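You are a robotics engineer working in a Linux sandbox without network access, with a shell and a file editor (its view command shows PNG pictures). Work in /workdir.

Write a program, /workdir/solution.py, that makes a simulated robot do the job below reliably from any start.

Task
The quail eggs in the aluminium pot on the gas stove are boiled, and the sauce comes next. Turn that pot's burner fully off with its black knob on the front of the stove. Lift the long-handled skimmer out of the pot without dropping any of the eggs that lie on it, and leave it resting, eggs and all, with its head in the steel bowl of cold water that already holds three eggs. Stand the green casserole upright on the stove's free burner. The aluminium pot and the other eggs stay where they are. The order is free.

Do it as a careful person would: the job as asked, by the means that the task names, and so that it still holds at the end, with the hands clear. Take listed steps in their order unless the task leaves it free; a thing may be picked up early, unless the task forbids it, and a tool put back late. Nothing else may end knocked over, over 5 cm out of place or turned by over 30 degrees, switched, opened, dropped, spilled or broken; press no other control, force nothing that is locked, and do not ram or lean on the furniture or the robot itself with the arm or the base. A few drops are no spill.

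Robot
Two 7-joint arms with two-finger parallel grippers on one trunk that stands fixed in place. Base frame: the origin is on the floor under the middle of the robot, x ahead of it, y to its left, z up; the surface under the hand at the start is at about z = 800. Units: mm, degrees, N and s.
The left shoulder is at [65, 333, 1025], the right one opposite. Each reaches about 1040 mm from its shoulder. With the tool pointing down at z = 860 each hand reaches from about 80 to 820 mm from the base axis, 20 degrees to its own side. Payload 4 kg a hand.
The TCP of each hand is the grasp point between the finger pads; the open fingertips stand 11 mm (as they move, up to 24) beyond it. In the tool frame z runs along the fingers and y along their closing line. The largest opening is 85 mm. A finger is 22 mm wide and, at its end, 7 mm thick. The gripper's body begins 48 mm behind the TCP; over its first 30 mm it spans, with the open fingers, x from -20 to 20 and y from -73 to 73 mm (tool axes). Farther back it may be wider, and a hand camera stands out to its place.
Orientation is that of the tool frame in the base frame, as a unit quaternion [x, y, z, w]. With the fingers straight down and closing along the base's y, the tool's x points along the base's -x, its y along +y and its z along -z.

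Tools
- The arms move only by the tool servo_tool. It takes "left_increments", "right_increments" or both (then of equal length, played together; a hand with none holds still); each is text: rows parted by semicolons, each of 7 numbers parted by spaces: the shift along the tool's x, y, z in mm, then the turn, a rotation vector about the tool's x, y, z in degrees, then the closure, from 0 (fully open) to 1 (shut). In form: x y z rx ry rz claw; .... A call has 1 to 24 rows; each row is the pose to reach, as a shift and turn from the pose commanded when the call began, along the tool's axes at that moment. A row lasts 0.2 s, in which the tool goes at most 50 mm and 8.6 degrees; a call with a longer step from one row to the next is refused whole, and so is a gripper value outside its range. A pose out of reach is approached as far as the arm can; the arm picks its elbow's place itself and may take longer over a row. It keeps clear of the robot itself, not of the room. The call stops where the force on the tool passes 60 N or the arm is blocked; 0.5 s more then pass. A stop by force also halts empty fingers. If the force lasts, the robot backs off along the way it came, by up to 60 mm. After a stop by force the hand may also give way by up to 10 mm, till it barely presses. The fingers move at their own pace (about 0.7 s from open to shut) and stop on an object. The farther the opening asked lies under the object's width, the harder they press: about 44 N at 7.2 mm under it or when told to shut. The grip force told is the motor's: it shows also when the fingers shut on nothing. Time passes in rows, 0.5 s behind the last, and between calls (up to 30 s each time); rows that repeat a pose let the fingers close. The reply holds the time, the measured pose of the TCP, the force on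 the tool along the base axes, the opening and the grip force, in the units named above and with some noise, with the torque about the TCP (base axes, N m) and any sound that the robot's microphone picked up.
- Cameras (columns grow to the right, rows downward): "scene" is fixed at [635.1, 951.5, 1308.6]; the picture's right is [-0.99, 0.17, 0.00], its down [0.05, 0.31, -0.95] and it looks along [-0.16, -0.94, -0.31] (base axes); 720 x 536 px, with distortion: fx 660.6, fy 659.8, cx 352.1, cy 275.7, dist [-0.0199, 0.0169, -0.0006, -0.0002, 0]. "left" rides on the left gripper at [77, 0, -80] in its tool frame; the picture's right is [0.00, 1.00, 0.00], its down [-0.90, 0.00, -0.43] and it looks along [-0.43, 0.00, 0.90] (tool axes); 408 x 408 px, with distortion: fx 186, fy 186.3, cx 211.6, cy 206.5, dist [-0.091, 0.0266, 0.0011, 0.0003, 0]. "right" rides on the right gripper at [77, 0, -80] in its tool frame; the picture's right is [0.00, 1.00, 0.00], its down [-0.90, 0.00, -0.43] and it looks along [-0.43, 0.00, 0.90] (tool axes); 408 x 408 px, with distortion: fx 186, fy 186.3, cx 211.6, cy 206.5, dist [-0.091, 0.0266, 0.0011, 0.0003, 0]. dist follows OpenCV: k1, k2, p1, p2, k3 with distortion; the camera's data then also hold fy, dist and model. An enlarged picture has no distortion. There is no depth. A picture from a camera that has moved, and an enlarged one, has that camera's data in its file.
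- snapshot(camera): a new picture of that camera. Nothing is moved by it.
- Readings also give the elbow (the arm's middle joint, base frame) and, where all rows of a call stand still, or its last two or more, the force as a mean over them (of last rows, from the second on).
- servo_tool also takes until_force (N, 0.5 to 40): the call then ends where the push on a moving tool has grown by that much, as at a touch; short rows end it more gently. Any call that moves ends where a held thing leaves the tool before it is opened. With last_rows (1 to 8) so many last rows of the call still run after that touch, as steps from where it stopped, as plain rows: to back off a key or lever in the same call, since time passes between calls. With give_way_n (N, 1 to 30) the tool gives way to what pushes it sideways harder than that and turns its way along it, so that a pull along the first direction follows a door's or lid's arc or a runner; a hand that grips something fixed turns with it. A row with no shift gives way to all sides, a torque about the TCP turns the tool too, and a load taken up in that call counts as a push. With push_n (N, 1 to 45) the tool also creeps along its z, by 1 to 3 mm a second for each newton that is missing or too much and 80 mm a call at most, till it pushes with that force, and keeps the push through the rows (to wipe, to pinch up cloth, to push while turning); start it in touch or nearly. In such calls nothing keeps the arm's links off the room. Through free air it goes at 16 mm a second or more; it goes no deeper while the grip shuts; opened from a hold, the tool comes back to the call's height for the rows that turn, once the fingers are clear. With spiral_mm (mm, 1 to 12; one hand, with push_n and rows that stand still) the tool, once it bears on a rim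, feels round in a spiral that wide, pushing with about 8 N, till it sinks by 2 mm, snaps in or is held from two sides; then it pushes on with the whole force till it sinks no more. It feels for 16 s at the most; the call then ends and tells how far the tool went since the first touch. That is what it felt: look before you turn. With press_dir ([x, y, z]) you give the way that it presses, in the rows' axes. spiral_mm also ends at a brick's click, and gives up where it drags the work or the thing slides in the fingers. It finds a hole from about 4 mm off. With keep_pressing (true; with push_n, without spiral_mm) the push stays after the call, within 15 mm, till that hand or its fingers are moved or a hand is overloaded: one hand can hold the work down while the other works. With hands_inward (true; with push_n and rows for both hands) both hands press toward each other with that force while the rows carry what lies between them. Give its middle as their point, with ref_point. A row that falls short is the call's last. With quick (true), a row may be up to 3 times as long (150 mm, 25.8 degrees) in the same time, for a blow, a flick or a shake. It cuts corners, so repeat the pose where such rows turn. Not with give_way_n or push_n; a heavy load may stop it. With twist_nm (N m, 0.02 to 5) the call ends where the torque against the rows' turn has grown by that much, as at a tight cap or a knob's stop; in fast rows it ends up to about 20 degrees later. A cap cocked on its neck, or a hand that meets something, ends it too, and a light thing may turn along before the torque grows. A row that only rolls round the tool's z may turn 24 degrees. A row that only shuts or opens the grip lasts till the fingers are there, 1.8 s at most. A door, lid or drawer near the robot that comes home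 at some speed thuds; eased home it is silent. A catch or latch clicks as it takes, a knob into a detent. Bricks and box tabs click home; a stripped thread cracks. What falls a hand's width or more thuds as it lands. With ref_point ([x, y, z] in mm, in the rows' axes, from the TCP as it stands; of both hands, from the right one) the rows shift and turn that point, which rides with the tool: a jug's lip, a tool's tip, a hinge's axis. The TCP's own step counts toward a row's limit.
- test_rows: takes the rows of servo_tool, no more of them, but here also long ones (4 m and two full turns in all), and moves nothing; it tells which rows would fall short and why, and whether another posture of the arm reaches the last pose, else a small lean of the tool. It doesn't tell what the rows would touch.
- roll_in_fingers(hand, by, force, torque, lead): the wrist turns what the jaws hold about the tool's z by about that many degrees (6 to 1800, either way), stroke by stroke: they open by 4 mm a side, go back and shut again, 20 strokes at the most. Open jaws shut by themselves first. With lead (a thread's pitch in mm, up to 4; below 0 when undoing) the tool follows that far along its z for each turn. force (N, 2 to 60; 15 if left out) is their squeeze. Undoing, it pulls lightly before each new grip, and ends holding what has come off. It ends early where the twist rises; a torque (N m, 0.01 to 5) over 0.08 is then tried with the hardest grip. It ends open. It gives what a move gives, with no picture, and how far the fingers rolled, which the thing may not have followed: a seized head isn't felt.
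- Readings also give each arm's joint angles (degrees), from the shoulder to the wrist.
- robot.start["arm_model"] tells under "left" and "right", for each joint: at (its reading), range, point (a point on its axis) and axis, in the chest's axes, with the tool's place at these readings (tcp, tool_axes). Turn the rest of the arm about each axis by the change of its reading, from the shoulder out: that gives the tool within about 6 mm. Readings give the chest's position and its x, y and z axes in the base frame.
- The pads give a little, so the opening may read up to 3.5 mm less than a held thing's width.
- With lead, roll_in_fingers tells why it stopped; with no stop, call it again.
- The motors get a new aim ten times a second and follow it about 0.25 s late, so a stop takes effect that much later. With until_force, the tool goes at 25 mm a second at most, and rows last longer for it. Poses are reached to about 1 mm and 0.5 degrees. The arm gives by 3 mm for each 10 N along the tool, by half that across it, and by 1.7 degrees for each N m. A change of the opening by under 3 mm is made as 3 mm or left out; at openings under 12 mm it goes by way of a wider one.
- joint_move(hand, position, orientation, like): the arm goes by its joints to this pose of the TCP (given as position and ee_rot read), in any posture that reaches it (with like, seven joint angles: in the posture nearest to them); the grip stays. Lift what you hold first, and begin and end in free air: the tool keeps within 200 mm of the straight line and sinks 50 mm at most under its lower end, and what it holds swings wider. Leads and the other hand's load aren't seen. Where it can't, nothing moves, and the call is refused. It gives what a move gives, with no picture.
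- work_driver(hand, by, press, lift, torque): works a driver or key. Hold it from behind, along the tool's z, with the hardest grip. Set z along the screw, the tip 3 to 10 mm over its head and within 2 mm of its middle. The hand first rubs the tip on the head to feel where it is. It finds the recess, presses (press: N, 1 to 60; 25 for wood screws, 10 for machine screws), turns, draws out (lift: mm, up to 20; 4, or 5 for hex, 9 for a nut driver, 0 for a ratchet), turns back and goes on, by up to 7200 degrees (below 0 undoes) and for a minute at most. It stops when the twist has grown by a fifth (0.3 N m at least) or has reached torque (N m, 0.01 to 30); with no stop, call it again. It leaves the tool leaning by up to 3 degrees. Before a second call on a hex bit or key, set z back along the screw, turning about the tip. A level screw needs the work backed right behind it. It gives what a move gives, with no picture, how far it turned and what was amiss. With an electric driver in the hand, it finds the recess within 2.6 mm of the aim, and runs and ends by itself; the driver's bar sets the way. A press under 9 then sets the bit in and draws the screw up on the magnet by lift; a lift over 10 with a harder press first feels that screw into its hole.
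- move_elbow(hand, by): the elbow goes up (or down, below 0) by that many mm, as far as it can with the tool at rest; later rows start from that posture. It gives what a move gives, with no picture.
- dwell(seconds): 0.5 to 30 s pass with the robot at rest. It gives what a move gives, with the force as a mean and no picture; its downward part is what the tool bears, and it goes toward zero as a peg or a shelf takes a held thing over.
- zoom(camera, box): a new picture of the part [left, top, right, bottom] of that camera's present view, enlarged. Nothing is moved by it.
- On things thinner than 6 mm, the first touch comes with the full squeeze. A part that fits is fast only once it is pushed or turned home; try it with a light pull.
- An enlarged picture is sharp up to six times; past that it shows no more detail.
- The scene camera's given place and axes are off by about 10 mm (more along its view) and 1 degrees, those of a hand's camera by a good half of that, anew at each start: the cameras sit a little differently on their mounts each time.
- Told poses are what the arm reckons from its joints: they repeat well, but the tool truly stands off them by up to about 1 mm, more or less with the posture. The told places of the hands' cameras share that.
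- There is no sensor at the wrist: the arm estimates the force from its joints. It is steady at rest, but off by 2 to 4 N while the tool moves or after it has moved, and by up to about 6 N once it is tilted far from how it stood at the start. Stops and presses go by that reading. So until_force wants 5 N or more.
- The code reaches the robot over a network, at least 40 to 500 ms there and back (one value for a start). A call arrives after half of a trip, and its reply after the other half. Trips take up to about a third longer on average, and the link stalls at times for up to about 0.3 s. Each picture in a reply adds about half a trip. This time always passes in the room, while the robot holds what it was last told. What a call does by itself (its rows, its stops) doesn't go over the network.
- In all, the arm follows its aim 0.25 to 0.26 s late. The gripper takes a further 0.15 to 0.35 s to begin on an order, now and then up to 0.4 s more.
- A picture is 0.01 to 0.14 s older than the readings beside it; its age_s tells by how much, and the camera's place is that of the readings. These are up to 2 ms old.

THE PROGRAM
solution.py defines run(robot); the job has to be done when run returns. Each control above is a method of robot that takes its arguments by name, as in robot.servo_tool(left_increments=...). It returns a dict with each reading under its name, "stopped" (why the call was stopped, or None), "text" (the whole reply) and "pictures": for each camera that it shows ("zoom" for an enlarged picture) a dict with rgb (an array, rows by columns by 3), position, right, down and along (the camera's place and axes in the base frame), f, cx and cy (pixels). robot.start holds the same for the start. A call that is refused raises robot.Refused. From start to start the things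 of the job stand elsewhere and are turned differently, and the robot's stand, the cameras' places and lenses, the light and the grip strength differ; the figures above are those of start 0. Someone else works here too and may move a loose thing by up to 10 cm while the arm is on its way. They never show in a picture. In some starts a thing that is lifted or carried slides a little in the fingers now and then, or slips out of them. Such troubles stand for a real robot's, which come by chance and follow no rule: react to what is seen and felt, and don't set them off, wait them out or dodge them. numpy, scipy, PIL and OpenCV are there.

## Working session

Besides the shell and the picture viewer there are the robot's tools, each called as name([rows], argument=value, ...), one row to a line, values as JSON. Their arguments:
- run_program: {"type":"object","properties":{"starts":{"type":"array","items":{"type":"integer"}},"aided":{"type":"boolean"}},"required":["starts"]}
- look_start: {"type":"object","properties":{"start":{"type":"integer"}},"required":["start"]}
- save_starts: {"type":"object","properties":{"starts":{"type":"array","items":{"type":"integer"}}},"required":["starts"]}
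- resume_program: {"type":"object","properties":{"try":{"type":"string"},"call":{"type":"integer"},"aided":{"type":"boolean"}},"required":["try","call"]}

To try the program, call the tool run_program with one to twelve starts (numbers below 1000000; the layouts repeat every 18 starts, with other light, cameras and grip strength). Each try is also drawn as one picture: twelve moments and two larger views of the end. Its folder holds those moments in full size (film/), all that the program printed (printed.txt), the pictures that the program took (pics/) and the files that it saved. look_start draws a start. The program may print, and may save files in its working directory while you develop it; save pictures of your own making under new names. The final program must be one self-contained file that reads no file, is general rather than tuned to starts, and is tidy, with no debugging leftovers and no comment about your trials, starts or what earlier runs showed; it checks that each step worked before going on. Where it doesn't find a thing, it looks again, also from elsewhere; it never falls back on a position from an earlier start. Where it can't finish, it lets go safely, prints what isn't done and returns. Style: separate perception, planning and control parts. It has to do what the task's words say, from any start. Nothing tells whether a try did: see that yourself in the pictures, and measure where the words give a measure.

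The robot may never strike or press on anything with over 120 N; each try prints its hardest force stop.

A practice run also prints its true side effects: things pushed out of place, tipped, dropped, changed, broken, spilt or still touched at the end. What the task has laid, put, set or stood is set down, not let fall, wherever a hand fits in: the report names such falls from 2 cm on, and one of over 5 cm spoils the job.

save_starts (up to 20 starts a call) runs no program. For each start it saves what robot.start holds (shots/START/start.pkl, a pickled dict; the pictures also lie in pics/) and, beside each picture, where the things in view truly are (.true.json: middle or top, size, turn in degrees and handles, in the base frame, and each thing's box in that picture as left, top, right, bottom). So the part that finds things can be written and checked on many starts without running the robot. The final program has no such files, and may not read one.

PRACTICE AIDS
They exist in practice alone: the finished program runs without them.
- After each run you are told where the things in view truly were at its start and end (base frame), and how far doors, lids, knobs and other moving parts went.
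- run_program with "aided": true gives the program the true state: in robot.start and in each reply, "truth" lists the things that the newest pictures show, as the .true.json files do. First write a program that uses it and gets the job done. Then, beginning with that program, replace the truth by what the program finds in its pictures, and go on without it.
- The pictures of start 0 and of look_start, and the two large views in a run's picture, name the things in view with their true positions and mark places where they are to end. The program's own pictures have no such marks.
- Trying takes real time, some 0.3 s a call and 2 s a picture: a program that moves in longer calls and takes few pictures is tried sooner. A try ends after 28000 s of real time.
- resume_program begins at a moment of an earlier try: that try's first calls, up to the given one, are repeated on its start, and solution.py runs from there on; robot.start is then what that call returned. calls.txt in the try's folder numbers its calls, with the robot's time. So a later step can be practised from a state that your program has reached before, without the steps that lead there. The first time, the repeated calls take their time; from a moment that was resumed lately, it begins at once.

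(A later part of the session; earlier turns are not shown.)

```bash
cd /workdir; sed -n '/flame_area/,$p' runs/015_start16/dbg.txt | cut -c1-170; for s in 3 5; do echo; grep ">\|casserole" runs/015_start$s/dbg.txt | cut -c1-140; done
```

```text
   > flame_area 0.0 [] 0.0s
32 servo r t 52.6 [448.5, -55.8, 1064.3] F [1.6, -0.1, -1.3] w 85.2 0 J [-8, 20, -7, 129, -93, 66, 148]  
33 servo r t 54.2 [448.8, -56.5, 1180.7] F [1.6, -0.7, -1.3] w 85.2 0 J [-9, 6, -7, 117, -83, 69, 121]  
34 joint r t 59.2 [420.1, -60.1, 1180.2] F [-1.7, 0.6, -0.5] w 85.2 0 J [32, 20, -7, 57, 2, 103, 141]  
35 servo r t 60.0 [420.2, -60.1, 1180.1] F [-1.8, 0.5, -0.3] w 85.2 0 J [32, 20, -7, 57, 2, 103, 141]  
36 servo r t 60.8 [420.2, -60.2, 1180.2] F [-1.7, 0.4, -0.3] w 85.2 0 J [32, 20, -7, 57, 3, 103, 142]  
37 snapshot {'camera': 'right'}
   > find_casserole P([298.1, -310.9, 800.5] y92 t0) [0.97, 0.97, 0.48] 5.3s
   > find_bowl P([314.8, 21.5, 806.2] y0 t0) [0.93, 0.93, 0.38] 1.0s
   > find_carton P([506.9, -395.9, 800.0] y0 t0) [] 0.0s
   > rim_sides [0, 5, 10, 15, 20, -5] [] 0.0s
38 test_rows every row is in reach
39 servo r t 71.5 [432.8, -310.3, 959.3] F [-0.9, -0.9, 0.7] w 50.4 0 J [13, 32, 17, 86, -7, 88, 96]  
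40 snapshot {'camera': 'right'}
   > find_casserole P([298.1, -312.3, 800.0] y92 t0) [0.99, 0.99, 0.46] 1.4s
41 servo r t 76.6 [404.8, -312.7, 896.8] F [-1.5, 0.9, 1.3] w 50.4 0 J [12, 33, 16, 97, -8, 75, 96] 12 
42 servo r t 78.2 [404.9, -313.1, 896.4] F [-1.1, -1.4, 1.4] w 6.8 27 J [12, 32, 16, 98, -8, 74, 96]  
      # green casserole [[299.0, -310.0, 866.0], 90.0, 1]
43 servo r t 80.2 [405.3, -311.6, 936.8] F [-1.5, 0.2, -6.0] w 11.2 27 J [13, 31, 17, 93, -7, 83, 96]  
      # green casserole [[303.0, -309.0, 890.0], 90.0, 9]
44 servo r t 85.9 [429.3, -389.2, 1081.1] F [-1.2, 0.3, -7.6] w 11.2 27 J [3, 14, 40, 92, -30, 90, 30]  
      # green casserole [[450.0, -290.0, 1032.0], -10.0, 10]
45 servo r t 91.7 [657.7, -167.0, 1065.8] F [-0.3, 0.5, -7.7] w 11.2 27 J [46, 31, 48, 75, -22, 59, -91]  
      # green casserole [[760.0, -171.0, 1018.0], -90.0, 9]
46 servo r t 95.5 [657.5, -167.8, 1026.2] F [-0.6, 1.3, -2.7] w 7.2 27 J [46, 32, 46, 80, -23, 52, -90] 6 STOP stopped in row 16 (right hand): the force on the tool chang
      # green casserole [[765.0, -172.0, 993.0], -90.0, 0]
47 servo r t 97.7 [657.3, -167.7, 1025.4] F [-0.3, 0.0, 1.8] w 20.0 0 J [46, 32, 46, 80, -24, 53, -89]  
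48 servo r t 98.9 [657.3, -167.7, 1025.5] F [-0.2, 0.0, 1.9] w 35.2 0 J [46, 32, 46, 80, -24, 53, -89]  
49 servo r t 100.0 [657.3, -167.7, 1025.5] F [-0.2, -0.1, 2.0] w 50.0 0 J [46, 32, 46, 80, -24, 53, -89]  
50 servo r t 102.6 [612.4, -167.3, 1125.6] F [-0.1, -0.5, 0.7] w 50.0 0 J [52, 23, 50, 74, -16, 66, -95]  
51 snapshot {'camera': 'right'}
   > find_casserole P([763.4, -171.7, 929.1] y90 t0) [0.92, 0.92, 0.65] 1.2s
52 servo r t 105.6 [588.2, -168.0, 1180.5] F [-0.5, -0.5, 0.4] w 50.0 0 J [54, 20, 51, 68, -13, 74, -98]  
53 servo r t 106.3 [588.4, -168.1, 1180.3] F [-0.6, -0.6, 0.5] w 50.0 0 J [54, 20, 51, 68, -13, 74, -98]  
54 servo l t 109.5 [313.6, 262.4, 1132.1] F [-1.9, 0.4, 0.7] w 84.8 0 J [-38, 9, 2, 115, -46, 104, 139]  
55 snapshot {'camera': 'left'}
   > find_bowl P([318.6, 33.3, 806.5] y-0 t0) [0.92, 0.92, 0.92] 0.6s
56 servo l t 111.0 [317.2, 275.1, 1132.7] F [-1.8, -0.6, -0.1] w 84.8 0 J [-39, 11, 3, 113, -45, 106, 140]  
57 snapshot {'camera': 'left'}
   > find_bowl P([318.9, 32.5, 805.6] y0 t0) [0.93, 0.92, 0.92] 0.3s
   > handle_bearing -87.1 [] 0.0s
58 servo r t 116.9 [638.0, -220.5, 1168.1] F [-0.8, 0.0, -0.4] w 85.2 0 J [13, 22, 21, 65, -31, 75, 65]  
59 servo r t 118.7 [650.4, -233.9, 1163.3] F [0.2, -0.6, 0.3] w 84.8 0 J [7, 29, 17, 52, -29, 87, 98]  
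60 servo r t 122.5 [638.2, 4.6, 1264.8] F [0.6, -0.6, 0.3] w 85.2 0 J [52, 28, 39, 45, -14, 74, -28]  
61 zoom {'camera': 'right', 'box': [111, 120, 297, 306]}
62 servo r t 124.1 [670.6, -67.7, 1243.2] F [1.5, 1.0, 0.0] w 85.2 0 J [27, 25, 27, 54, -41, 72, -11]  
63 zoom {'camera': 'right', 'box': [116, 120, 298, 302]}
   > find_skimmer_in_pot P([661.3, -7.1, 1104.1] y-121 t2) [0.85, 0.85, 0.57] 1.1s
64 servo r t 127.3 [610.2, -93.0, 1148.9] F [0.8, -0.3, -0.2] w 45.2 0 J [12, 18, 17, 101, -84, 59, 20]  
65 move_ r t 128.2 [610.4, -92.9, 1148.9] F [0.7, -0.3, -0.3] w 45.2 0 J [12, 18, 17, 101, -84, 59, 20]  
66 zoom {'camera': 'right', 'box': [137, 114, 287, 264]}
   > find_skimmer_in_pot P([662.6, -11.9, 1105.7] y-117 t3) [0.83, 0.82, 0.79] 0.9s
67 servo r t 130.8 [632.5, -53.6, 1128.5] F [0.2, -0.8, -0.1] w 45.2 0 J [16, 22, 17, 99, -88, 55, 21]  
68 servo r t 133.8 [662.1, -7.8, 1104.2] F [-0.5, -1.5, -0.9] w 44.8 0 J [19, 28, 15, 94, -91, 51, 22] 10 
69 servo r t 134.9 [662.2, -8.0, 1104.0] F [-0.6, -1.6, -0.9] w 20.0 0 J [19, 28, 15, 94, -91, 51, 22]  
70 servo r t 137.1 [662.1, -8.1, 1104.1] F [-0.1, -1.6, -1.5] w 11.2 27 J [20, 28, 15, 94, -90, 50, 20]  
      # skimmer [[736.0, 114.0, 1045.0], -121.0, 1]
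71 servo r t 139.0 [660.9, -7.5, 1124.6] F [0.0, -1.7, -3.8] w 11.2 27 J [20, 27, 15, 93, -90, 51, 19]  
      # skimmer [[735.0, 115.0, 1069.0], -121.0, 1]
72 servo r t 142.0 [659.9, -7.0, 1219.2] F [0.7, 0.1, -3.9] w 11.2 27 J [21, 22, 17, 82, -76, 53, -1]  
      # skimmer [[736.0, 115.0, 1163.0], -121.0, 0]
73 snapshot {'camera': 'left'}
   > find_bowl P([319.0, 32.4, 805.3] y0 t0) [0.93, 0.92, 0.92] 0.3s
   > handle_bearing -87.1 [] 0.0s
74 servo r t 148.0 [333.5, -225.8, 1222.7] F [-0.7, 1.0, -3.4] w 11.2 27 J [-10, 5, 25, 103, -55, 114, 34]  
      # skimmer [[327.0, -83.0, 1165.0], -87.0, 0]
75 snapshot {'camera': 'left'}
   > confirm_bowl P([319.1, 32.8, 805.8] y0 t0) [0.92] 0.0s
76 servo r t 151.8 [331.5, -224.7, 1054.3] F [-0.3, -0.6, -3.7] w 11.2 27 J [-10, 20, 27, 122, -50, 98, 65]  
      # skimmer [[325.0, -82.0, 997.0], -87.0, 0]
77 zoom {'camera': 'left', 'box': [147, 136, 275, 264]}
   > confirm_bowl P([317.8, 31.9, 803.1] y0 t0) [0.76] 0.0s
   > find_head [322.2, 40.0, 952.1] [0.89, 0.89, 0.78] 0.4s
78 servo r t 154.2 [328.2, -232.8, 1055.7] F [0.6, 0.2, -4.1] w 11.2 27 J [-12, 20, 28, 122, -49, 100, 65]  
      # skimmer [[322.0, -90.0, 998.0], -87.0, 0]
79 servo r t 159.6 [327.3, -229.3, 985.7] F [0.7, -0.2, -2.4] w 11.2 27 J [-16, 35, 26, 127, -52, 96, 83] 8 
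      # skimmer [[322.0, -81.0, 945.0], -88.0, 6]
80 servo r t 164.2 [327.4, -231.2, 928.1] F [-0.3, -0.2, -3.1] w 11.2 26 J [-20, 50, 21, 126, -54, 94, 95] 8 
      # skimmer [[321.0, -80.0, 901.0], -88.0, 12]
81 servo r t 165.2 [327.2, -230.5, 929.2] F [-0.4, -0.2, -0.3] w 20.8 0 J [-20, 50, 21, 126, -54, 94, 95]  
      # skimmer [[320.0, -78.0, 896.0], -87.0, 9]
82 servo r t 166.3 [327.2, -230.6, 929.2] F [-0.6, -0.6, -0.8] w 34.8 0 J [-20, 50, 21, 126, -54, 95, 95]  
      # skimmer [[321.0, -78.0, 896.0], -88.0, 7]
83 servo r t 167.5 [327.2, -230.6, 929.2] F [-0.6, -0.6, -0.7] w 50.8 0 J [-20, 50, 21, 126, -54, 95, 95]  
84 servo r t 169.5 [331.3, -309.3, 945.8] F [0.3, 0.0, -0.5] w 50.8 0 J [-27, 49, 25, 116, -46, 103, 91]  
85 servo r t 172.2 [332.2, -309.8, 1178.4] F [-0.3, 0.0, -0.9] w 50.8 0 J [-49, 20, -6, 104, -48, 117, 49]  
86 zoom {'camera': 'left', 'box': [129, 86, 291, 248]}
   > find_laid_skimmer P([328.8, -225.4, 923.4] y-88 t9) [0.73, 0.69, 0.57] 0.3s
87 joint l t 175.8 [420.5, 480.3, 1179.7] F [0.2, -1.5, -1.0] w 84.8 0 J [-26, 11, -4, 70, 1, 99, 152]  
88 servo l t 176.6 [420.2, 480.0, 1179.9] F [0.6, -1.5, -1.1] w 84.8 0 J [-26, 11, -4, 70, 1, 99, 152]  

      # green casserole [[339.0, -126.0, 865.0], -83.0, 0]
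   > find_burner P([764.2, -119.1, 811.4] y0 t0) [0.91, 0.26, 0.25] 0.5s
   > survey_stove P([765.4, -119.0, 801.1] y-0 t0) [0.98, 0.91, 0.91] 0.3s
   > find_bowl P([378.0, 367.8, 802.1] y-0 t0) [1.0, 1.0, 1.0] 0.7s
   > room_for_knob None [] 0.0s
   > flame_area 0.0 [] 0.0s
   > find_casserole P([340.3, -126.2, 801.6] y97 t0) [0.98, 0.98, 0.46] 5.7s
   > find_bowl P([377.6, 368.4, 800.8] y-0 t0) [0.94, 0.94, 0.38] 0.9s
   > find_carton P([508.8, -347.4, 800.0] y0 t0) [] 0.0s
   > rim_sides [5, 10, 0, 15, -5, 20] [] 0.0s
   > find_casserole P([339.7, -126.8, 800.5] y97 t0) [0.92, 0.92, 0.51] 1.4s
      # green casserole [[340.0, -123.0, 867.0], -85.0, 2]
      # green casserole [[343.0, -123.0, 889.0], -85.0, 8]
      # green casserole [[394.0, -136.0, 1034.0], -164.0, 9]
      # green casserole [[691.0, -176.0, 1033.0], 105.0, 9]
      # green casserole [[763.0, -123.0, 1018.0], 90.0, 9]
      # green casserole [[766.0, -124.0, 994.0], 90.0, 0]
      # green casserole [[767.0, -124.0, 993.0], 90.0, 0]
   > find_casserole P([766.9, -124.5, 929.4] y90 t0) [0.91, 0.91, 0.52] 1.2s
   > find_bowl P([377.3, 377.5, 813.6] y0 t0) [1.0, 1.0, 1.0] 0.6s
   > find_bowl P([377.0, 378.6, 814.6] y0 t0) [1.0, 1.0, 0.42] 0.3s
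   > handle_bearing -87.8 [] 0.0s
   > find_skimmer_in_pot P([663.5, 41.8, 1104.2] y-121 t3) [0.86, 0.85, 0.62] 1.1s
   > find_skimmer_in_pot P([663.7, 44.4, 1103.5] y-115 t3) [0.89, 0.89, 0.76] 1.0s
   > find_bowl P([377.1, 378.7, 814.8] y0 t0) [1.0, 1.0, 0.46] 0.3s
   > handle_bearing -87.8 [] 0.0s
   > confirm_bowl P([377.0, 378.6, 814.5] y0 t0) [0.78] 0.0s
   > confirm_bowl P([376.3, 378.4, 811.9] y0 t0) [0.99] 0.0s
   > find_head [372.8, 390.8, 956.6] [0.89, 0.69, 0.6] 0.4s
   > find_laid_skimmer P([387.7, 133.8, 930.6] y-88 t9) [0.74, 0.62, 0.38] 0.4s

      # green casserole [[372.0, -154.0, 865.0], -80.0, 0]
   > find_burner P([808.2, -166.2, 801.8] y0 t0) [0.92, 0.32, 0.23] 0.6s
   > survey_stove P([815.9, -167.7, 799.9] y0 t0) [0.97, 0.9, 0.9] 0.3s
   > find_bowl P([412.4, 337.3, 801.5] y-0 t0) [0.92, 0.92, 0.9] 0.6s
   > room_for_knob None [] 0.0s
   > flame_area 0.0 [] 0.0s
   > find_casserole P([373.5, -152.9, 800.6] y100 t0) [0.85, 0.85, 0.5] 5.4s
   > find_bowl P([410.2, 336.4, 802.6] y-0 t0) [1.0, 1.0] 0.8s
   > find_carton P([558.2, -394.5, 800.0] y0 t0) [] 0.0s
   > rim_sides [10, 15, 5, 20, 0, 25] [] 0.0s
   > find_casserole P([373.2, -154.9, 799.4] y100 t0) [0.88, 0.88, 0.48] 1.4s
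      # green casserole [[373.0, -153.0, 867.0], -80.0, 1]
      # green casserole [[377.0, -153.0, 889.0], -80.0, 9]
      # green casserole [[463.0, -174.0, 1032.0], -175.0, 10]
      # green casserole [[812.0, -169.0, 1016.0], 90.0, 9]
      # green casserole [[817.0, -170.0, 994.0], 90.0, 0]
      # green casserole [[817.0, -170.0, 993.0], 90.0, 0]
   > find_casserole P([817.2, -169.3, 928.1] y90 t0) [0.91, 0.91, 0.52] 1.2s
   > find_bowl P([405.1, 344.7, 804.7] y0 t0) [1.0, 1.0, 0.75] 0.7s
   > find_bowl P([405.2, 344.9, 805.5] y0 t0) [1.0, 1.0, 1.0] 0.4s
   > handle_bearing -90.5 [] 0.0s
   > find_skimmer_in_pot P([713.6, -7.7, 1104.1] y-121 t3) [0.83, 0.54, 0.5] 1.2s
   > find_skimmer_in_pot P([716.4, -13.1, 1104.9] y-121 t3) [0.84, 0.8, 0.78] 1.0s
   > find_bowl P([405.4, 345.1, 805.5] y0 t0) [1.0, 1.0, 0.43] 0.4s
   > handle_bearing -90.5 [] 0.0s
   > confirm_bowl P([405.6, 345.0, 805.4] y0 t0) [1.0] 0.0s
   > confirm_bowl P([404.5, 343.4, 800.7] y-0 t0) [0.86] 0.0s
   > find_head [404.1, 343.9, 948.6] [0.9, 0.89, 0.58] 0.3s
   > find_laid_skimmer P([400.2, 90.6, 920.7] y-88 t7) [0.75, 0.42, 0.33] 0.4s
```

View /workdir/runs/015_start16/film.png

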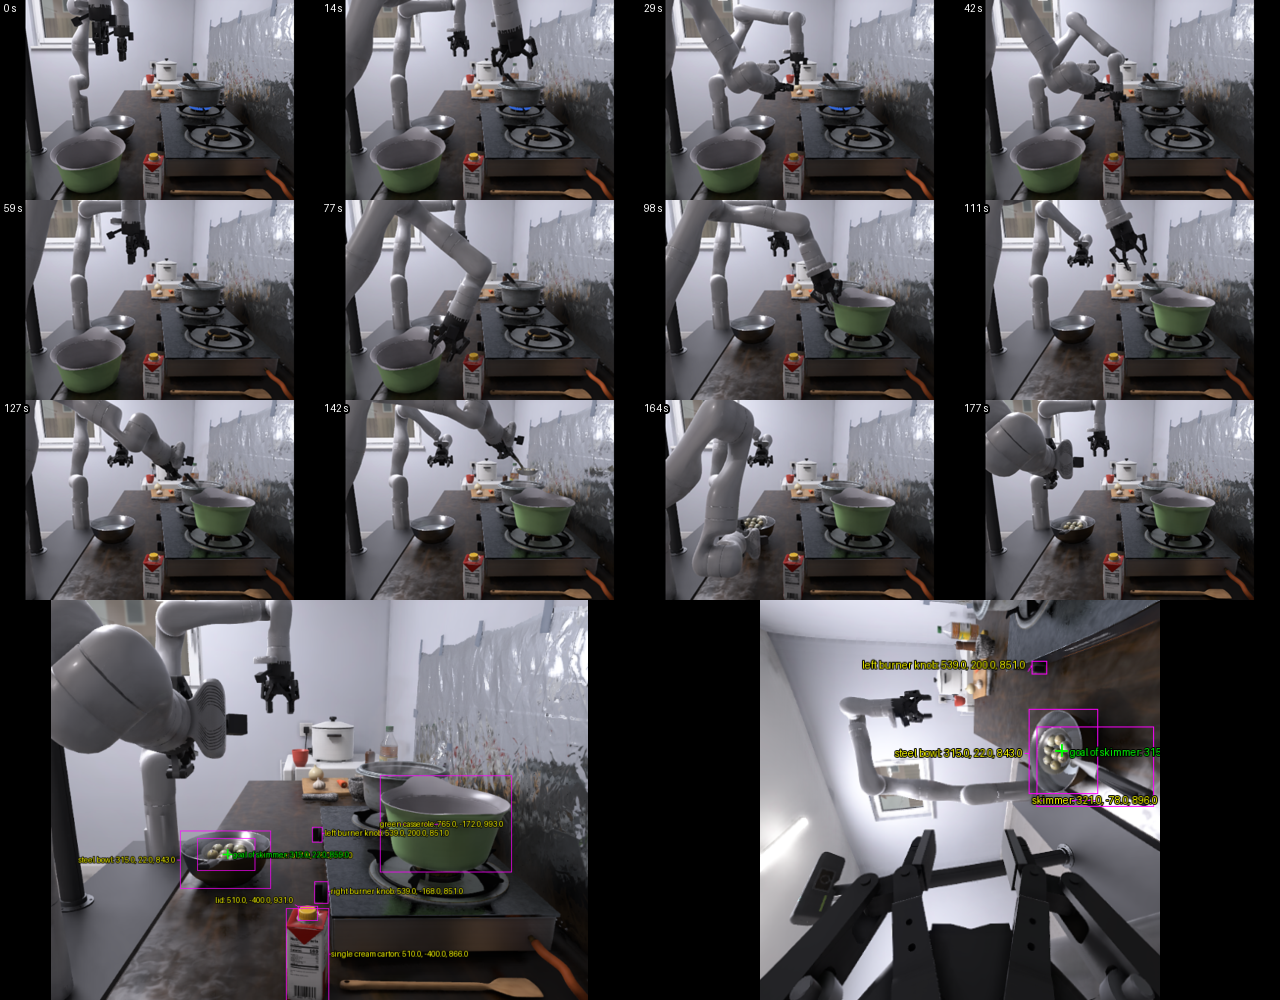

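run_program(starts=[36,37,38,40,42,43,44,45,46,47,48,49], aided=true)

```text
start 36: the program ran to its end; ended at 217 s after 88 calls; force stops 0; side effects: none; picture: runs/016_start36/film.png
truly, at the start (base frame, mm): left burner knob middle [539.0, 200.0, 851.0], turned to 100.0 degrees (shut 0.0, open 160.0); skimmer middle [735.0, 113.0, 1042.0], turned -121.0 degrees; steel bowl middle [412.0, 269.0, 843.0], turned -97.0 degrees; green casserole middle [352.0, -67.0, 865.0], turned -110.0 degrees; right burner top [765.0, -168.0, 928.0], turned -90.0 degrees; right burner knob middle [539.0, -168.0, 851.0], turned to 0.0 degrees (shut 0.0, open 160.0)
truly, at the end (base frame, mm): left burner knob middle [539.0, 200.0, 851.0], turned to 0.0 degrees (shut 0.0, open 160.0); skimmer middle [413.0, 171.0, 895.0], turned -88.0 degrees; steel bowl middle [412.0, 269.0, 843.0], turned -97.0 degrees; green casserole middle [765.0, -171.0, 993.0], turned 90.0 degrees; quail egg middle [406.0, 317.0, 852.0], turned 79.0 degrees; right burner knob middle [539.0, -168.0, 851.0], turned to 0.0 degrees (shut 0.0, open 160.0); quail egg middle [434.0, 311.0, 854.0], turned -6.0 degrees; quail egg middle [380.0, 311.0, 855.0], turned 76.0 degrees; quail egg middle [403.0, 288.0, 847.0], turned -15.0 degrees; quail egg middle [435.0, 286.0, 848.0], turned 159.0 degrees; quail egg middle [375.0, 280.0, 851.0], turned 92.0 degrees; quail egg middle [425.0, 257.0, 850.0], turned -115.0 degrees; quail egg middle [397.0, 262.0, 847.0], turned 127.0 degrees; lid middle [510.0, -400.0, 931.0], turned -100.0 degrees
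truly, parts that move: left burner knob turns from 0 (shut) to 160 (open) degrees: 100 at the start, -0 to 100 on the way, 0 at the end; right burner knob turns from 0 (shut) to 160 (open) degrees: 0 at the start, 0 to 0 on the way, 0 at the end
Done: turning the burner off.
Done: standing the casserole on the free burner.
Done: laying the skimmer in the bowl.

start 37: the program ran to its end; ended at 183 s after 89 calls; force stops 0; side effects: none; picture: runs/016_start37/film.png
truly, at the start (base frame, mm): left burner knob middle [539.0, 200.0, 851.0], turned to 100.0 degrees (shut 0.0, open 160.0); skimmer middle [735.0, 113.0, 1042.0], turned -121.0 degrees; steel bowl middle [327.0, 101.0, 843.0], turned -144.0 degrees; green casserole middle [370.0, -228.0, 865.0], turned 0.0 degrees; right burner top [765.0, -168.0, 928.0], turned -90.0 degrees; right burner knob middle [539.0, -168.0, 851.0], turned to 0.0 degrees (shut 0.0, open 160.0); lid middle [510.0, -400.0, 931.0], turned -100.0 degrees
truly, at the end (base frame, mm): left burner knob middle [539.0, 200.0, 851.0], turned to 0.0 degrees (shut 0.0, open 160.0); skimmer middle [338.0, 4.0, 896.0], turned -81.0 degrees; steel bowl middle [327.0, 101.0, 843.0], turned -144.0 degrees; green casserole middle [767.0, -170.0, 993.0], turned -90.0 degrees; lid middle [510.0, -400.0, 931.0], turned -100.0 degrees; right burner knob middle [539.0, -168.0, 851.0], turned to 0.0 degrees (shut 0.0, open 160.0); single cream carton middle [510.0, -400.0, 866.0], turned -100.0 degrees
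truly, parts that move: left burner knob turns from 0 (shut) to 160 (open) degrees: 100 at the start, -0 to 100 on the way, 0 at the end; right burner knob turns from 0 (shut) to 160 (open) degrees: 0 at the start, 0 to 0 on the way, 0 at the end; top counter unit drawer slides from 0 (shut) to 475 (open) mm: 0 at the start, 0 to 0 on the way, 0 at the end
Done: turning the burner off.
Done: standing the casserole on the free burner.
Done: laying the skimmer in the bowl.

start 38: the program ran to its end; ended at 250 s after 108 calls; force stops 0; side effects: none; picture: runs/016_start38/film.png
truly, at the start (base frame, mm): left burner knob middle [589.0, 150.0, 851.0], turned to 100.0 degrees (shut 0.0, open 160.0); skimmer middle [785.0, 63.0, 1042.0], turned -121.0 degrees; steel bowl middle [403.0, 271.0, 843.0], turned -93.0 degrees; green casserole middle [382.0, -185.0, 865.0], turned -3.0 degrees; right burner top [815.0, -218.0, 928.0], turned -90.0 degrees; aluminium pot middle [815.0, 150.0, 984.0], turned -90.0 degrees; quail egg middle [822.0, 146.0, 975.0], turned 122.0 degrees; right burner knob middle [589.0, -218.0, 851.0], turned to 0.0 degrees (shut 0.0, open 160.0)
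truly, at the end (base frame, mm): left burner knob middle [589.0, 150.0, 851.0], turned to 0.0 degrees (shut 0.0, open 160.0); skimmer middle [402.0, 170.0, 896.0], turned -90.0 degrees; steel bowl middle [403.0, 271.0, 843.0], turned -93.0 degrees; green casserole middle [815.0, -214.0, 993.0], turned -91.0 degrees; quail egg middle [401.0, 318.0, 853.0], turned 73.0 degrees; quail egg middle [429.0, 309.0, 854.0], turned -13.0 degrees; quail egg middle [375.0, 311.0, 855.0], turned 66.0 degrees; quail egg middle [431.0, 284.0, 850.0], turned 149.0 degrees; quail egg middle [400.0, 288.0, 847.0], turned -9.0 degrees; quail egg middle [368.0, 280.0, 851.0], turned 87.0 degrees; quail egg middle [419.0, 256.0, 850.0], turned -122.0 degrees; quail egg middle [391.0, 263.0, 846.0], turned 128.0 degrees; right burner knob middle [589.0, -218.0, 851.0], turned to 0.0 degrees (shut 0.0, open 160.0)
truly, parts that move: left burner knob turns from 0 (shut) to 160 (open) degrees: 100 at the start, 0 to 100 on the way, 0 at the end; right burner knob turns from 0 (shut) to 160 (open) degrees: 0 at the start, 0 to 0 on the way, 0 at the end
trouble: the left hand did not get through
Done: turning the burner off.
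Done: standing the casserole on the free burner.
Done: laying the skimmer in the bowl.

start 40: the program ran to its end; ended at 192 s after 88 calls; force stops 0; side effects: none; picture: runs/016_start40/film.png
truly, at the start (base frame, mm): left burner knob middle [539.0, 200.0, 851.0], turned to 100.0 degrees (shut 0.0, open 160.0); skimmer middle [735.0, 113.0, 1042.0], turned -121.0 degrees; steel bowl middle [406.0, 215.0, 843.0], turned -5.0 degrees; green casserole middle [380.0, -220.0, 865.0], turned -90.0 degrees; right burner top [765.0, -168.0, 928.0], turned -90.0 degrees; right burner knob middle [539.0, -168.0, 851.0], turned to 0.0 degrees (shut 0.0, open 160.0); lid middle [510.0, -400.0, 931.0], turned -100.0 degrees; single cream carton middle [510.0, -400.0, 866.0], turned -100.0 degrees; quail egg middle [758.0, 222.0, 981.0], turned 59.0 degrees; aluminium pot middle [765.0, 200.0, 984.0], turned -90.0 degrees; burner cap middle [765.0, -168.0, 908.0], turned -90.0 degrees; pan support middle [772.0, -178.0, 910.0], turned -54.0 degrees; quail egg middle [777.0, 247.0, 985.0], turned 59.0 degrees; quail egg middle [772.0, 196.0, 975.0], turned 122.0 degrees; quail egg middle [787.0, 220.0, 975.0], turned -60.0 degrees; quail egg middle [795.0, 177.0, 979.0], turned -162.0 degrees
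truly, at the end (base frame, mm): left burner knob middle [539.0, 200.0, 851.0], turned to 0.0 degrees (shut 0.0, open 160.0); skimmer middle [407.0, 121.0, 894.0], turned -91.0 degrees; steel bowl middle [406.0, 215.0, 843.0], turned -5.0 degrees; green casserole middle [767.0, -175.0, 993.0], turned 111.0 degrees; right burner knob middle [539.0, -168.0, 851.0], turned to 0.0 degrees (shut 0.0, open 160.0); lid middle [510.0, -400.0, 931.0], turned -100.0 degrees; quail egg middle [409.0, 269.0, 853.0], turned 77.0 degrees; quail egg middle [437.0, 258.0, 854.0], turned -6.0 degrees; quail egg middle [382.0, 261.0, 855.0], turned 65.0 degrees; quail egg middle [405.0, 238.0, 847.0], turned -23.0 degrees; quail egg middle [372.0, 230.0, 856.0], turned 85.0 degrees; quail egg middle [438.0, 233.0, 849.0], turned 154.0 degrees; quail egg middle [395.0, 213.0, 848.0], turned 140.0 degrees; quail egg middle [423.0, 207.0, 850.0], turned -126.0 degrees; single cream carton middle [510.0, -400.0, 866.0], turned -100.0 degrees
truly, parts that move: left burner knob turns from 0 (shut) to 160 (open) degrees: 100 at the start, -0 to 100 on the way, 0 at the end; right burner knob turns from 0 (shut) to 160 (open) degrees: 0 at the start, 0 to 0 on the way, 0 at the end
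Done: turning the burner off.
Done: standing the casserole on the free burner.
Done: laying the skimmer in the bowl.

start 42: the program ran to its end; ended at 240 s after 130 calls; force stops 0; side effects: none; picture: runs/016_start42/film.png
truly, at the start (base frame, mm): left burner knob middle [539.0, 200.0, 851.0], turned to 100.0 degrees (shut 0.0, open 160.0); skimmer middle [735.0, 113.0, 1042.0], turned -121.0 degrees; steel bowl middle [368.0, 172.0, 843.0], turned -122.0 degrees; green casserole middle [328.0, -230.0, 865.0], turned 0.0 degrees; right burner top [765.0, -168.0, 928.0], turned -90.0 degrees; right burner knob middle [539.0, -168.0, 851.0], turned to 0.0 degrees (shut 0.0, open 160.0); quail egg middle [758.0, 222.0, 981.0], turned 59.0 degrees; aluminium pot middle [765.0, 200.0, 984.0], turned -90.0 degrees; quail egg middle [777.0, 247.0, 985.0], turned 59.0 degrees; quail egg middle [772.0, 196.0, 975.0], turned 122.0 degrees; lid middle [510.0, -400.0, 931.0], turned -100.0 degrees; quail egg middle [787.0, 220.0, 975.0], turned -60.0 degrees; quail egg middle [795.0, 177.0, 979.0], turned -162.0 degrees; pan support middle [765.0, 187.0, 910.0], turned -90.0 degrees; quail egg middle [810.0, 240.0, 980.0], turned 39.0 degrees
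truly, at the end (base frame, mm): left burner knob middle [539.0, 200.0, 851.0], turned to 0.0 degrees (shut 0.0, open 160.0); skimmer middle [375.0, 80.0, 895.0], turned -76.0 degrees; steel bowl middle [368.0, 172.0, 843.0], turned -122.0 degrees; green casserole middle [767.0, -166.0, 993.0], turned -97.0 degrees; right burner knob middle [539.0, -168.0, 851.0], turned to 0.0 degrees (shut 0.0, open 160.0); quail egg middle [379.0, 169.0, 851.0], turned -103.0 degrees; quail egg middle [351.0, 169.0, 843.0], turned 143.0 degrees; quail egg middle [377.0, 223.0, 856.0], turned 6.0 degrees; quail egg middle [384.0, 199.0, 850.0], turned 172.0 degrees; quail egg middle [325.0, 182.0, 844.0], turned 99.0 degrees; quail egg middle [349.0, 225.0, 849.0], turned 95.0 degrees; quail egg middle [354.0, 195.0, 844.0], turned -7.0 degrees; lid middle [510.0, -400.0, 931.0], turned -100.0 degrees; quail egg middle [324.0, 213.0, 848.0], turned 80.0 degrees
truly, parts that move: left burner knob turns from 0 (shut) to 160 (open) degrees: 100 at the start, -0 to 100 on the way, 0 at the end; right burner knob turns from 0 (shut) to 160 (open) degrees: 0 at the start, 0 to 0 on the way, 0 at the end
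Done: turning the burner off.
Done: standing the casserole on the free burner.
trouble: the skimmer's head is not seen lying in the bowl
trouble: the skimmer's head is not seen lying in the bowl
trouble: the skimmer's head is not seen lying in the bowl
trouble: the skimmer's head is not seen lying in the bowl
Not done: laying the skimmer in the bowl (the skimmer's head is not seen lying in the bowl).

start 43: the program ran to its end; ended at 174 s after 88 calls; force stops 0; side effects: none; picture: runs/016_start43/film.png
truly, at the start (base frame, mm): left burner knob middle [539.0, 200.0, 851.0], turned to 100.0 degrees (shut 0.0, open 160.0); skimmer middle [735.0, 113.0, 1042.0], turned -121.0 degrees; steel bowl middle [348.0, 197.0, 843.0], turned 123.0 degrees; green casserole middle [318.0, -358.0, 865.0], turned -81.0 degrees; right burner top [765.0, -168.0, 928.0], turned -90.0 degrees; right burner knob middle [539.0, -168.0, 851.0], turned to 0.0 degrees (shut 0.0, open 160.0); lid middle [510.0, -400.0, 931.0], turned -100.0 degrees; quail egg middle [758.0, 222.0, 981.0], turned 59.0 degrees; aluminium pot middle [765.0, 200.0, 984.0], turned -90.0 degrees; quail egg middle [777.0, 247.0, 985.0], turned 59.0 degrees; quail egg middle [772.0, 196.0, 975.0], turned 122.0 degrees
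truly, at the end (base frame, mm): left burner knob middle [539.0, 200.0, 851.0], turned to 0.1 degrees (shut 0.0, open 160.0); skimmer middle [355.0, 100.0, 895.0], turned -90.0 degrees; steel bowl middle [348.0, 197.0, 843.0], turned 123.0 degrees; green casserole middle [767.0, -163.0, 993.0], turned 87.0 degrees; right burner knob middle [539.0, -168.0, 851.0], turned to 0.0 degrees (shut 0.0, open 160.0); lid middle [510.0, -400.0, 931.0], turned -100.0 degrees; quail egg middle [346.0, 248.0, 852.0], turned 68.0 degrees; quail egg middle [374.0, 241.0, 851.0], turned -8.0 degrees; quail egg middle [320.0, 240.0, 858.0], turned 75.0 degrees; quail egg middle [377.0, 215.0, 846.0], turned 155.0 degrees; quail egg middle [345.0, 217.0, 847.0], turned -16.0 degrees; quail egg middle [313.0, 209.0, 856.0], turned 94.0 degrees; single cream carton middle [510.0, -400.0, 866.0], turned -100.0 degrees; quail egg middle [365.0, 188.0, 847.0], turned -116.0 degrees; quail egg middle [336.0, 192.0, 848.0], turned 144.0 degrees
truly, parts that move: left burner knob turns from 0 (shut) to 160 (open) degrees: 100 at the start, -0 to 100 on the way, 0.1 at the end; right burner knob turns from 0 (shut) to 160 (open) degrees: 0 at the start, 0 to 0 on the way, 0 at the end
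Done: turning the burner off.
Done: standing the casserole on the free burner.
Done: laying the skimmer in the bowl.

start 44: the program ran to its end; ended at 179 s after 87 calls; force stops 0; side effects: none; picture: runs/016_start44/film.png
truly, at the start (base frame, mm): left burner knob middle [539.0, 200.0, 851.0], turned to 100.0 degrees (shut 0.0, open 160.0); skimmer middle [735.0, 113.0, 1042.0], turned -121.0 degrees; steel bowl middle [335.0, 109.0, 843.0], turned 136.0 degrees; green casserole middle [380.0, -220.0, 865.0], turned -90.0 degrees; right burner top [765.0, -168.0, 928.0], turned -90.0 degrees; quail egg middle [758.0, 222.0, 981.0], turned 59.0 degrees; aluminium pot middle [765.0, 200.0, 984.0], turned -90.0 degrees; right burner knob middle [539.0, -168.0, 851.0], turned to 0.0 degrees (shut 0.0, open 160.0); quail egg middle [772.0, 196.0, 975.0], turned 122.0 degrees; quail egg middle [777.0, 247.0, 985.0], turned 59.0 degrees; lid middle [510.0, -400.0, 931.0], turned -100.0 degrees; quail egg middle [787.0, 220.0, 975.0], turned -60.0 degrees; quail egg middle [795.0, 177.0, 979.0], turned -162.0 degrees; pan support middle [765.0, 187.0, 910.0], turned -90.0 degrees; quail egg middle [810.0, 240.0, 980.0], turned 39.0 degrees; quail egg middle [821.0, 192.0, 979.0], turned 115.0 degrees
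truly, at the end (base frame, mm): left burner knob middle [539.0, 200.0, 851.0], turned to 0.0 degrees (shut 0.0, open 160.0); skimmer middle [347.0, 13.0, 896.0], turned -90.0 degrees; steel bowl middle [335.0, 109.0, 843.0], turned 136.0 degrees; green casserole middle [770.0, -174.0, 993.0], turned 112.0 degrees; lid middle [510.0, -400.0, 931.0], turned -100.0 degrees; right burner knob middle [539.0, -168.0, 851.0], turned to 0.0 degrees (shut 0.0, open 160.0); single cream carton middle [510.0, -400.0, 866.0], turned -100.0 degrees
truly, parts that move: left burner knob turns from 0 (shut) to 160 (open) degrees: 100 at the start, -0 to 100 on the way, 0 at the end; right burner knob turns from 0 (shut) to 160 (open) degrees: 0 at the start, 0 to 0 on the way, 0 at the end
Done: turning the burner off.
Done: standing the casserole on the free burner.
Done: laying the skimmer in the bowl.

start 45: the program ran to its end; ended at 240 s after 129 calls; force stops 0; side effects: none; picture: runs/016_start45/film.png
truly, at the start (base frame, mm): left burner knob middle [539.0, 200.0, 851.0], turned to 100.0 degrees (shut 0.0, open 160.0); skimmer middle [735.0, 113.0, 1042.0], turned -121.0 degrees; steel bowl middle [376.0, 101.0, 843.0], turned 19.0 degrees; green casserole middle [380.0, -220.0, 865.0], turned -90.0 degrees; right burner top [765.0, -168.0, 928.0], turned -90.0 degrees; right burner knob middle [539.0, -168.0, 851.0], turned to 0.0 degrees (shut 0.0, open 160.0); lid middle [510.0, -400.0, 931.0], turned -100.0 degrees; single cream carton middle [510.0, -400.0, 866.0], turned -100.0 degrees
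truly, at the end (base frame, mm): left burner knob middle [539.0, 200.0, 851.0], turned to 0.0 degrees (shut 0.0, open 160.0); skimmer middle [379.0, 10.0, 893.0], turned -84.0 degrees; steel bowl middle [376.0, 101.0, 843.0], turned 19.0 degrees; green casserole middle [766.0, -176.0, 993.0], turned 110.0 degrees; right burner knob middle [539.0, -168.0, 851.0], turned to 0.0 degrees (shut 0.0, open 160.0); quail egg middle [381.0, 99.0, 850.0], turned -114.0 degrees; quail egg middle [352.0, 101.0, 849.0], turned 145.0 degrees; quail egg middle [328.0, 118.0, 857.0], turned 95.0 degrees; quail egg middle [389.0, 128.0, 849.0], turned 162.0 degrees; quail egg middle [355.0, 127.0, 850.0], turned -12.0 degrees; quail egg middle [387.0, 153.0, 856.0], turned -4.0 degrees; quail egg middle [332.0, 149.0, 861.0], turned 67.0 degrees; quail egg middle [357.0, 158.0, 856.0], turned 81.0 degrees; lid middle [510.0, -400.0, 931.0], turned -100.0 degrees
truly, parts that move: left burner knob turns from 0 (shut) to 160 (open) degrees: 100 at the start, -0 to 100 on the way, 0 at the end; right burner knob turns from 0 (shut) to 160 (open) degrees: 0 at the start, 0 to 0 on the way, 0 at the end
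Done: turning the burner off.
Done: standing the casserole on the free burner.
trouble: the skimmer's head is not seen lying in the bowl
trouble: the skimmer's head is not seen lying in the bowl
trouble: the skimmer's head is not seen lying in the bowl
trouble: the skimmer's head is not seen lying in the bowl
Not done: laying the skimmer in the bowl (the skimmer's head is not seen lying in the bowl).

start 46: the program ran to its end; ended at 185 s after 88 calls; force stops 0; side effects: none; picture: runs/016_start46/film.png
truly, at the start (base frame, mm): left burner knob middle [589.0, 150.0, 851.0], turned to 100.0 degrees (shut 0.0, open 160.0); skimmer middle [785.0, 63.0, 1042.0], turned -121.0 degrees; steel bowl middle [422.0, 190.0, 843.0], turned 108.0 degrees; green casserole middle [412.0, -176.0, 865.0], turned 179.0 degrees; right burner top [815.0, -218.0, 928.0], turned -90.0 degrees; right burner knob middle [589.0, -218.0, 851.0], turned to 0.0 degrees (shut 0.0, open 160.0); lid middle [560.0, -450.0, 931.0], turned -100.0 degrees; single cream carton middle [560.0, -450.0, 866.0], turned -100.0 degrees
truly, at the end (base frame, mm): left burner knob middle [589.0, 150.0, 851.0], turned to 0.0 degrees (shut 0.0, open 160.0); skimmer middle [418.0, 91.0, 896.0], turned -91.0 degrees; steel bowl middle [422.0, 190.0, 843.0], turned 108.0 degrees; green casserole middle [818.0, -218.0, 993.0], turned 90.0 degrees; right burner knob middle [589.0, -218.0, 851.0], turned to 0.0 degrees (shut 0.0, open 160.0); quail egg middle [420.0, 239.0, 854.0], turned 74.0 degrees; quail egg middle [394.0, 232.0, 856.0], turned 62.0 degrees; quail egg middle [448.0, 230.0, 856.0], turned -13.0 degrees; lid middle [560.0, -450.0, 931.0], turned -100.0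 degrees; quail egg middle [415.0, 210.0, 848.0], turned -28.0 degrees; quail egg middle [448.0, 205.0, 850.0], turned 153.0 degrees; quail egg middle [386.0, 202.0, 852.0], turned 90.0 degrees; quail egg middle [409.0, 184.0, 848.0], turned 131.0 degrees; quail egg middle [437.0, 177.0, 851.0], turned -120.0 degrees
truly, parts that move: left burner knob turns from 0 (shut) to 160 (open) degrees: 100 at the start, -0 to 100 on the way, 0 at the end; right burner knob turns from 0 (shut) to 160 (open) degrees: 0 at the start, 0 to 0 on the way, 0 at the end; top counter unit drawer slides from 0 (shut) to 475 (open) mm: 0 at the start, 0 to 0 on the way, 0 at the end
Done: turning the burner off.
Done: standing the casserole on the free burner.
Done: laying the skimmer in the bowl.

start 47: the program ran to its end; ended at 203 s after 96 calls; force stops 0; side effects: none; picture: runs/016_start47/film.png
truly, at the start (base frame, mm): left burner knob middle [539.0, 250.0, 851.0], turned to 100.0 degrees (shut 0.0, open 160.0); skimmer middle [735.0, 163.0, 1042.0], turned -121.0 degrees; steel bowl middle [418.0, 305.0, 843.0], turned -7.0 degrees; green casserole middle [316.0, -153.0, 865.0], turned 102.0 degrees; right burner top [765.0, -118.0, 928.0], turned -90.0 degrees; right burner knob middle [539.0, -118.0, 851.0], turned to 0.0 degrees (shut 0.0, open 160.0); lid middle [510.0, -350.0, 931.0], turned -100.0 degrees; burner cap middle [765.0, -118.0, 908.0], turned -90.0 degrees; pan support middle [772.0, -128.0, 910.0], turned -54.0 degrees; gas stove middle [736.0, 60.0, 855.0], turned -90.0 degrees; single cream carton middle [510.0, -350.0, 866.0], turned -100.0 degrees
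truly, at the end (base frame, mm): left burner knob middle [539.0, 250.0, 851.0], turned to 0.0 degrees (shut 0.0, open 160.0); skimmer middle [405.0, 210.0, 895.0], turned -92.0 degrees; steel bowl middle [404.0, 308.0, 843.0], turned -7.0 degrees; green casserole middle [767.0, -121.0, 993.0], turned -90.0 degrees; quail egg middle [408.0, 360.0, 853.0], turned 57.0 degrees; quail egg middle [381.0, 352.0, 856.0], turned 80.0 degrees; quail egg middle [435.0, 349.0, 853.0], turned -13.0 degrees; quail egg middle [402.0, 331.0, 848.0], turned -22.0 degrees; quail egg middle [373.0, 322.0, 853.0], turned 84.0 degrees; quail egg middle [435.0, 324.0, 847.0], turned 159.0 degrees; right burner knob middle [539.0, -118.0, 851.0], turned to 0.0 degrees (shut 0.0, open 160.0); quail egg middle [396.0, 305.0, 846.0], turned 133.0 degrees; quail egg middle [423.0, 297.0, 849.0], turned -118.0 degrees; lid middle [510.0, -350.0, 931.0], turned -100.0 degrees
truly, parts that move: left burner knob turns from 0 (shut) to 160 (open) degrees: 100 at the start, -0 to 100 on the way, 0 at the end; right burner knob turns from 0 (shut) to 160 (open) degrees: 0 at the start, 0 to 0 on the way, 0 at the end
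Done: turning the burner off.
Done: standing the casserole on the free burner.
Done: laying the skimmer in the bowl.

start 48: the program ran to its end; ended at 198 s after 87 calls; force stops 0; side effects: none; picture: runs/016_start48/film.png
truly, at the start (base frame, mm): left burner knob middle [539.0, 200.0, 851.0], turned to 100.0 degrees (shut 0.0, open 160.0); skimmer middle [735.0, 113.0, 1042.0], turned -121.0 degrees; steel bowl middle [413.0, 337.0, 843.0], turned -98.0 degrees; green casserole middle [328.0, -76.0, 865.0], turned 107.0 degrees; right burner top [765.0, -168.0, 928.0], turned -90.0 degrees; right burner knob middle [539.0, -168.0, 851.0], turned to 0.0 degrees (shut 0.0, open 160.0); lid middle [510.0, -400.0, 931.0], turned -100.0 degrees
truly, at the end (base frame, mm): left burner knob middle [539.0, 200.0, 851.0], turned to 0.0 degrees (shut 0.0, open 160.0); skimmer middle [414.0, 240.0, 895.0], turned -91.0 degrees; steel bowl middle [413.0, 337.0, 843.0], turned -98.0 degrees; green casserole middle [766.0, -174.0, 993.0], turned -90.0 degrees; quail egg middle [416.0, 389.0, 853.0], turned 72.0 degrees; quail egg middle [444.0, 380.0, 856.0], turned -8.0 degrees; quail egg middle [390.0, 382.0, 855.0], turned 62.0 degrees; quail egg middle [410.0, 360.0, 848.0], turned -26.0 degrees; quail egg middle [443.0, 355.0, 849.0], turned 162.0 degrees; quail egg middle [382.0, 352.0, 851.0], turned 89.0 degrees; quail egg middle [433.0, 327.0, 850.0], turned -117.0 degrees; quail egg middle [405.0, 334.0, 847.0], turned 134.0 degrees; right burner knob middle [539.0, -168.0, 851.0], turned to 0.0 degrees (shut 0.0, open 160.0)
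truly, parts that move: left burner knob turns from 0 (shut) to 160 (open) degrees: 100 at the start, -0 to 100 on the way, 0 at the end; right burner knob turns from 0 (shut) to 160 (open) degrees: 0 at the start, 0 to 0 on the way, 0 at the end; top counter unit drawer slides from 0 (shut) to 475 (open) mm: 0 at the start, 0 to 0 on the way, 0 at the end; second counter unit drawer slides from 0 (shut) to 475 (open) mm: 0 at the start, 0 to 0 on the way, 0 at the end
Done: turning the burner off.
Done: standing the casserole on the free burner.
Done: laying the skimmer in the bowl.

start 49: the program ran to its end; ended at 200 s after 100 calls; force stops 0; side effects: none; picture: runs/016_start49/film.png
truly, at the start (base frame, mm): left burner knob middle [539.0, 200.0, 851.0], turned to 100.0 degrees (shut 0.0, open 160.0); skimmer middle [735.0, 113.0, 1042.0], turned -121.0 degrees; steel bowl middle [357.0, 143.0, 843.0], turned 123.0 degrees; green casserole middle [380.0, -220.0, 865.0], turned -90.0 degrees; right burner top [765.0, -168.0, 928.0], turned -90.0 degrees; quail egg middle [758.0, 222.0, 981.0], turned 59.0 degrees; aluminium pot middle [765.0, 200.0, 984.0], turned -90.0 degrees; lid middle [510.0, -400.0, 931.0], turned -100.0 degrees; quail egg middle [777.0, 247.0, 985.0], turned 59.0 degrees; quail egg middle [772.0, 196.0, 975.0], turned 122.0 degrees; right burner knob middle [539.0, -168.0, 851.0], turned to 0.0 degrees (shut 0.0, open 160.0); quail egg middle [787.0, 220.0, 975.0], turned -60.0 degrees; quail egg middle [795.0, 177.0, 979.0], turned -162.0 degrees; pan support middle [765.0, 187.0, 910.0], turned -90.0 degrees; quail egg middle [810.0, 240.0, 980.0], turned 39.0 degrees; quail egg middle [821.0, 192.0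, 979.0], turned 115.0 degrees
truly, at the end (base frame, mm): left burner knob middle [539.0, 200.0, 851.0], turned to 0.0 degrees (shut 0.0, open 160.0); skimmer middle [366.0, 47.0, 896.0], turned -94.0 degrees; steel bowl middle [357.0, 143.0, 843.0], turned 123.0 degrees; green casserole middle [765.0, -175.0, 993.0], turned 110.0 degrees; right burner knob middle [539.0, -168.0, 851.0], turned to 0.0 degrees (shut 0.0, open 160.0); quail egg middle [376.0, 135.0, 843.0], turned -123.0 degrees; quail egg middle [347.0, 141.0, 848.0], turned 146.0 degrees; quail egg middle [326.0, 159.0, 859.0], turned 78.0 degrees; quail egg middle [389.0, 162.0, 841.0], turned 148.0 degrees; quail egg middle [357.0, 165.0, 845.0], turned -12.0 degrees; quail egg middle [334.0, 190.0, 860.0], turned 64.0 degrees; quail egg middle [388.0, 187.0, 846.0], turned -9.0 degrees; quail egg middle [360.0, 195.0, 850.0], turned 71.0 degrees; lid middle [510.0, -400.0, 931.0], turned -100.0 degrees
truly, parts that move: left burner knob turns from 0 (shut) to 160 (open) degrees: 100 at the start, -0 to 100 on the way, 0 at the end; right burner knob turns from 0 (shut) to 160 (open) degrees: 0 at the start, 0 to 0 on the way, 0 at the end
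Done: turning the burner off.
Done: standing the casserole on the free burner.
trouble: the skimmer's head is not seen lying in the bowl
Done: laying the skimmer in the bowl.
```

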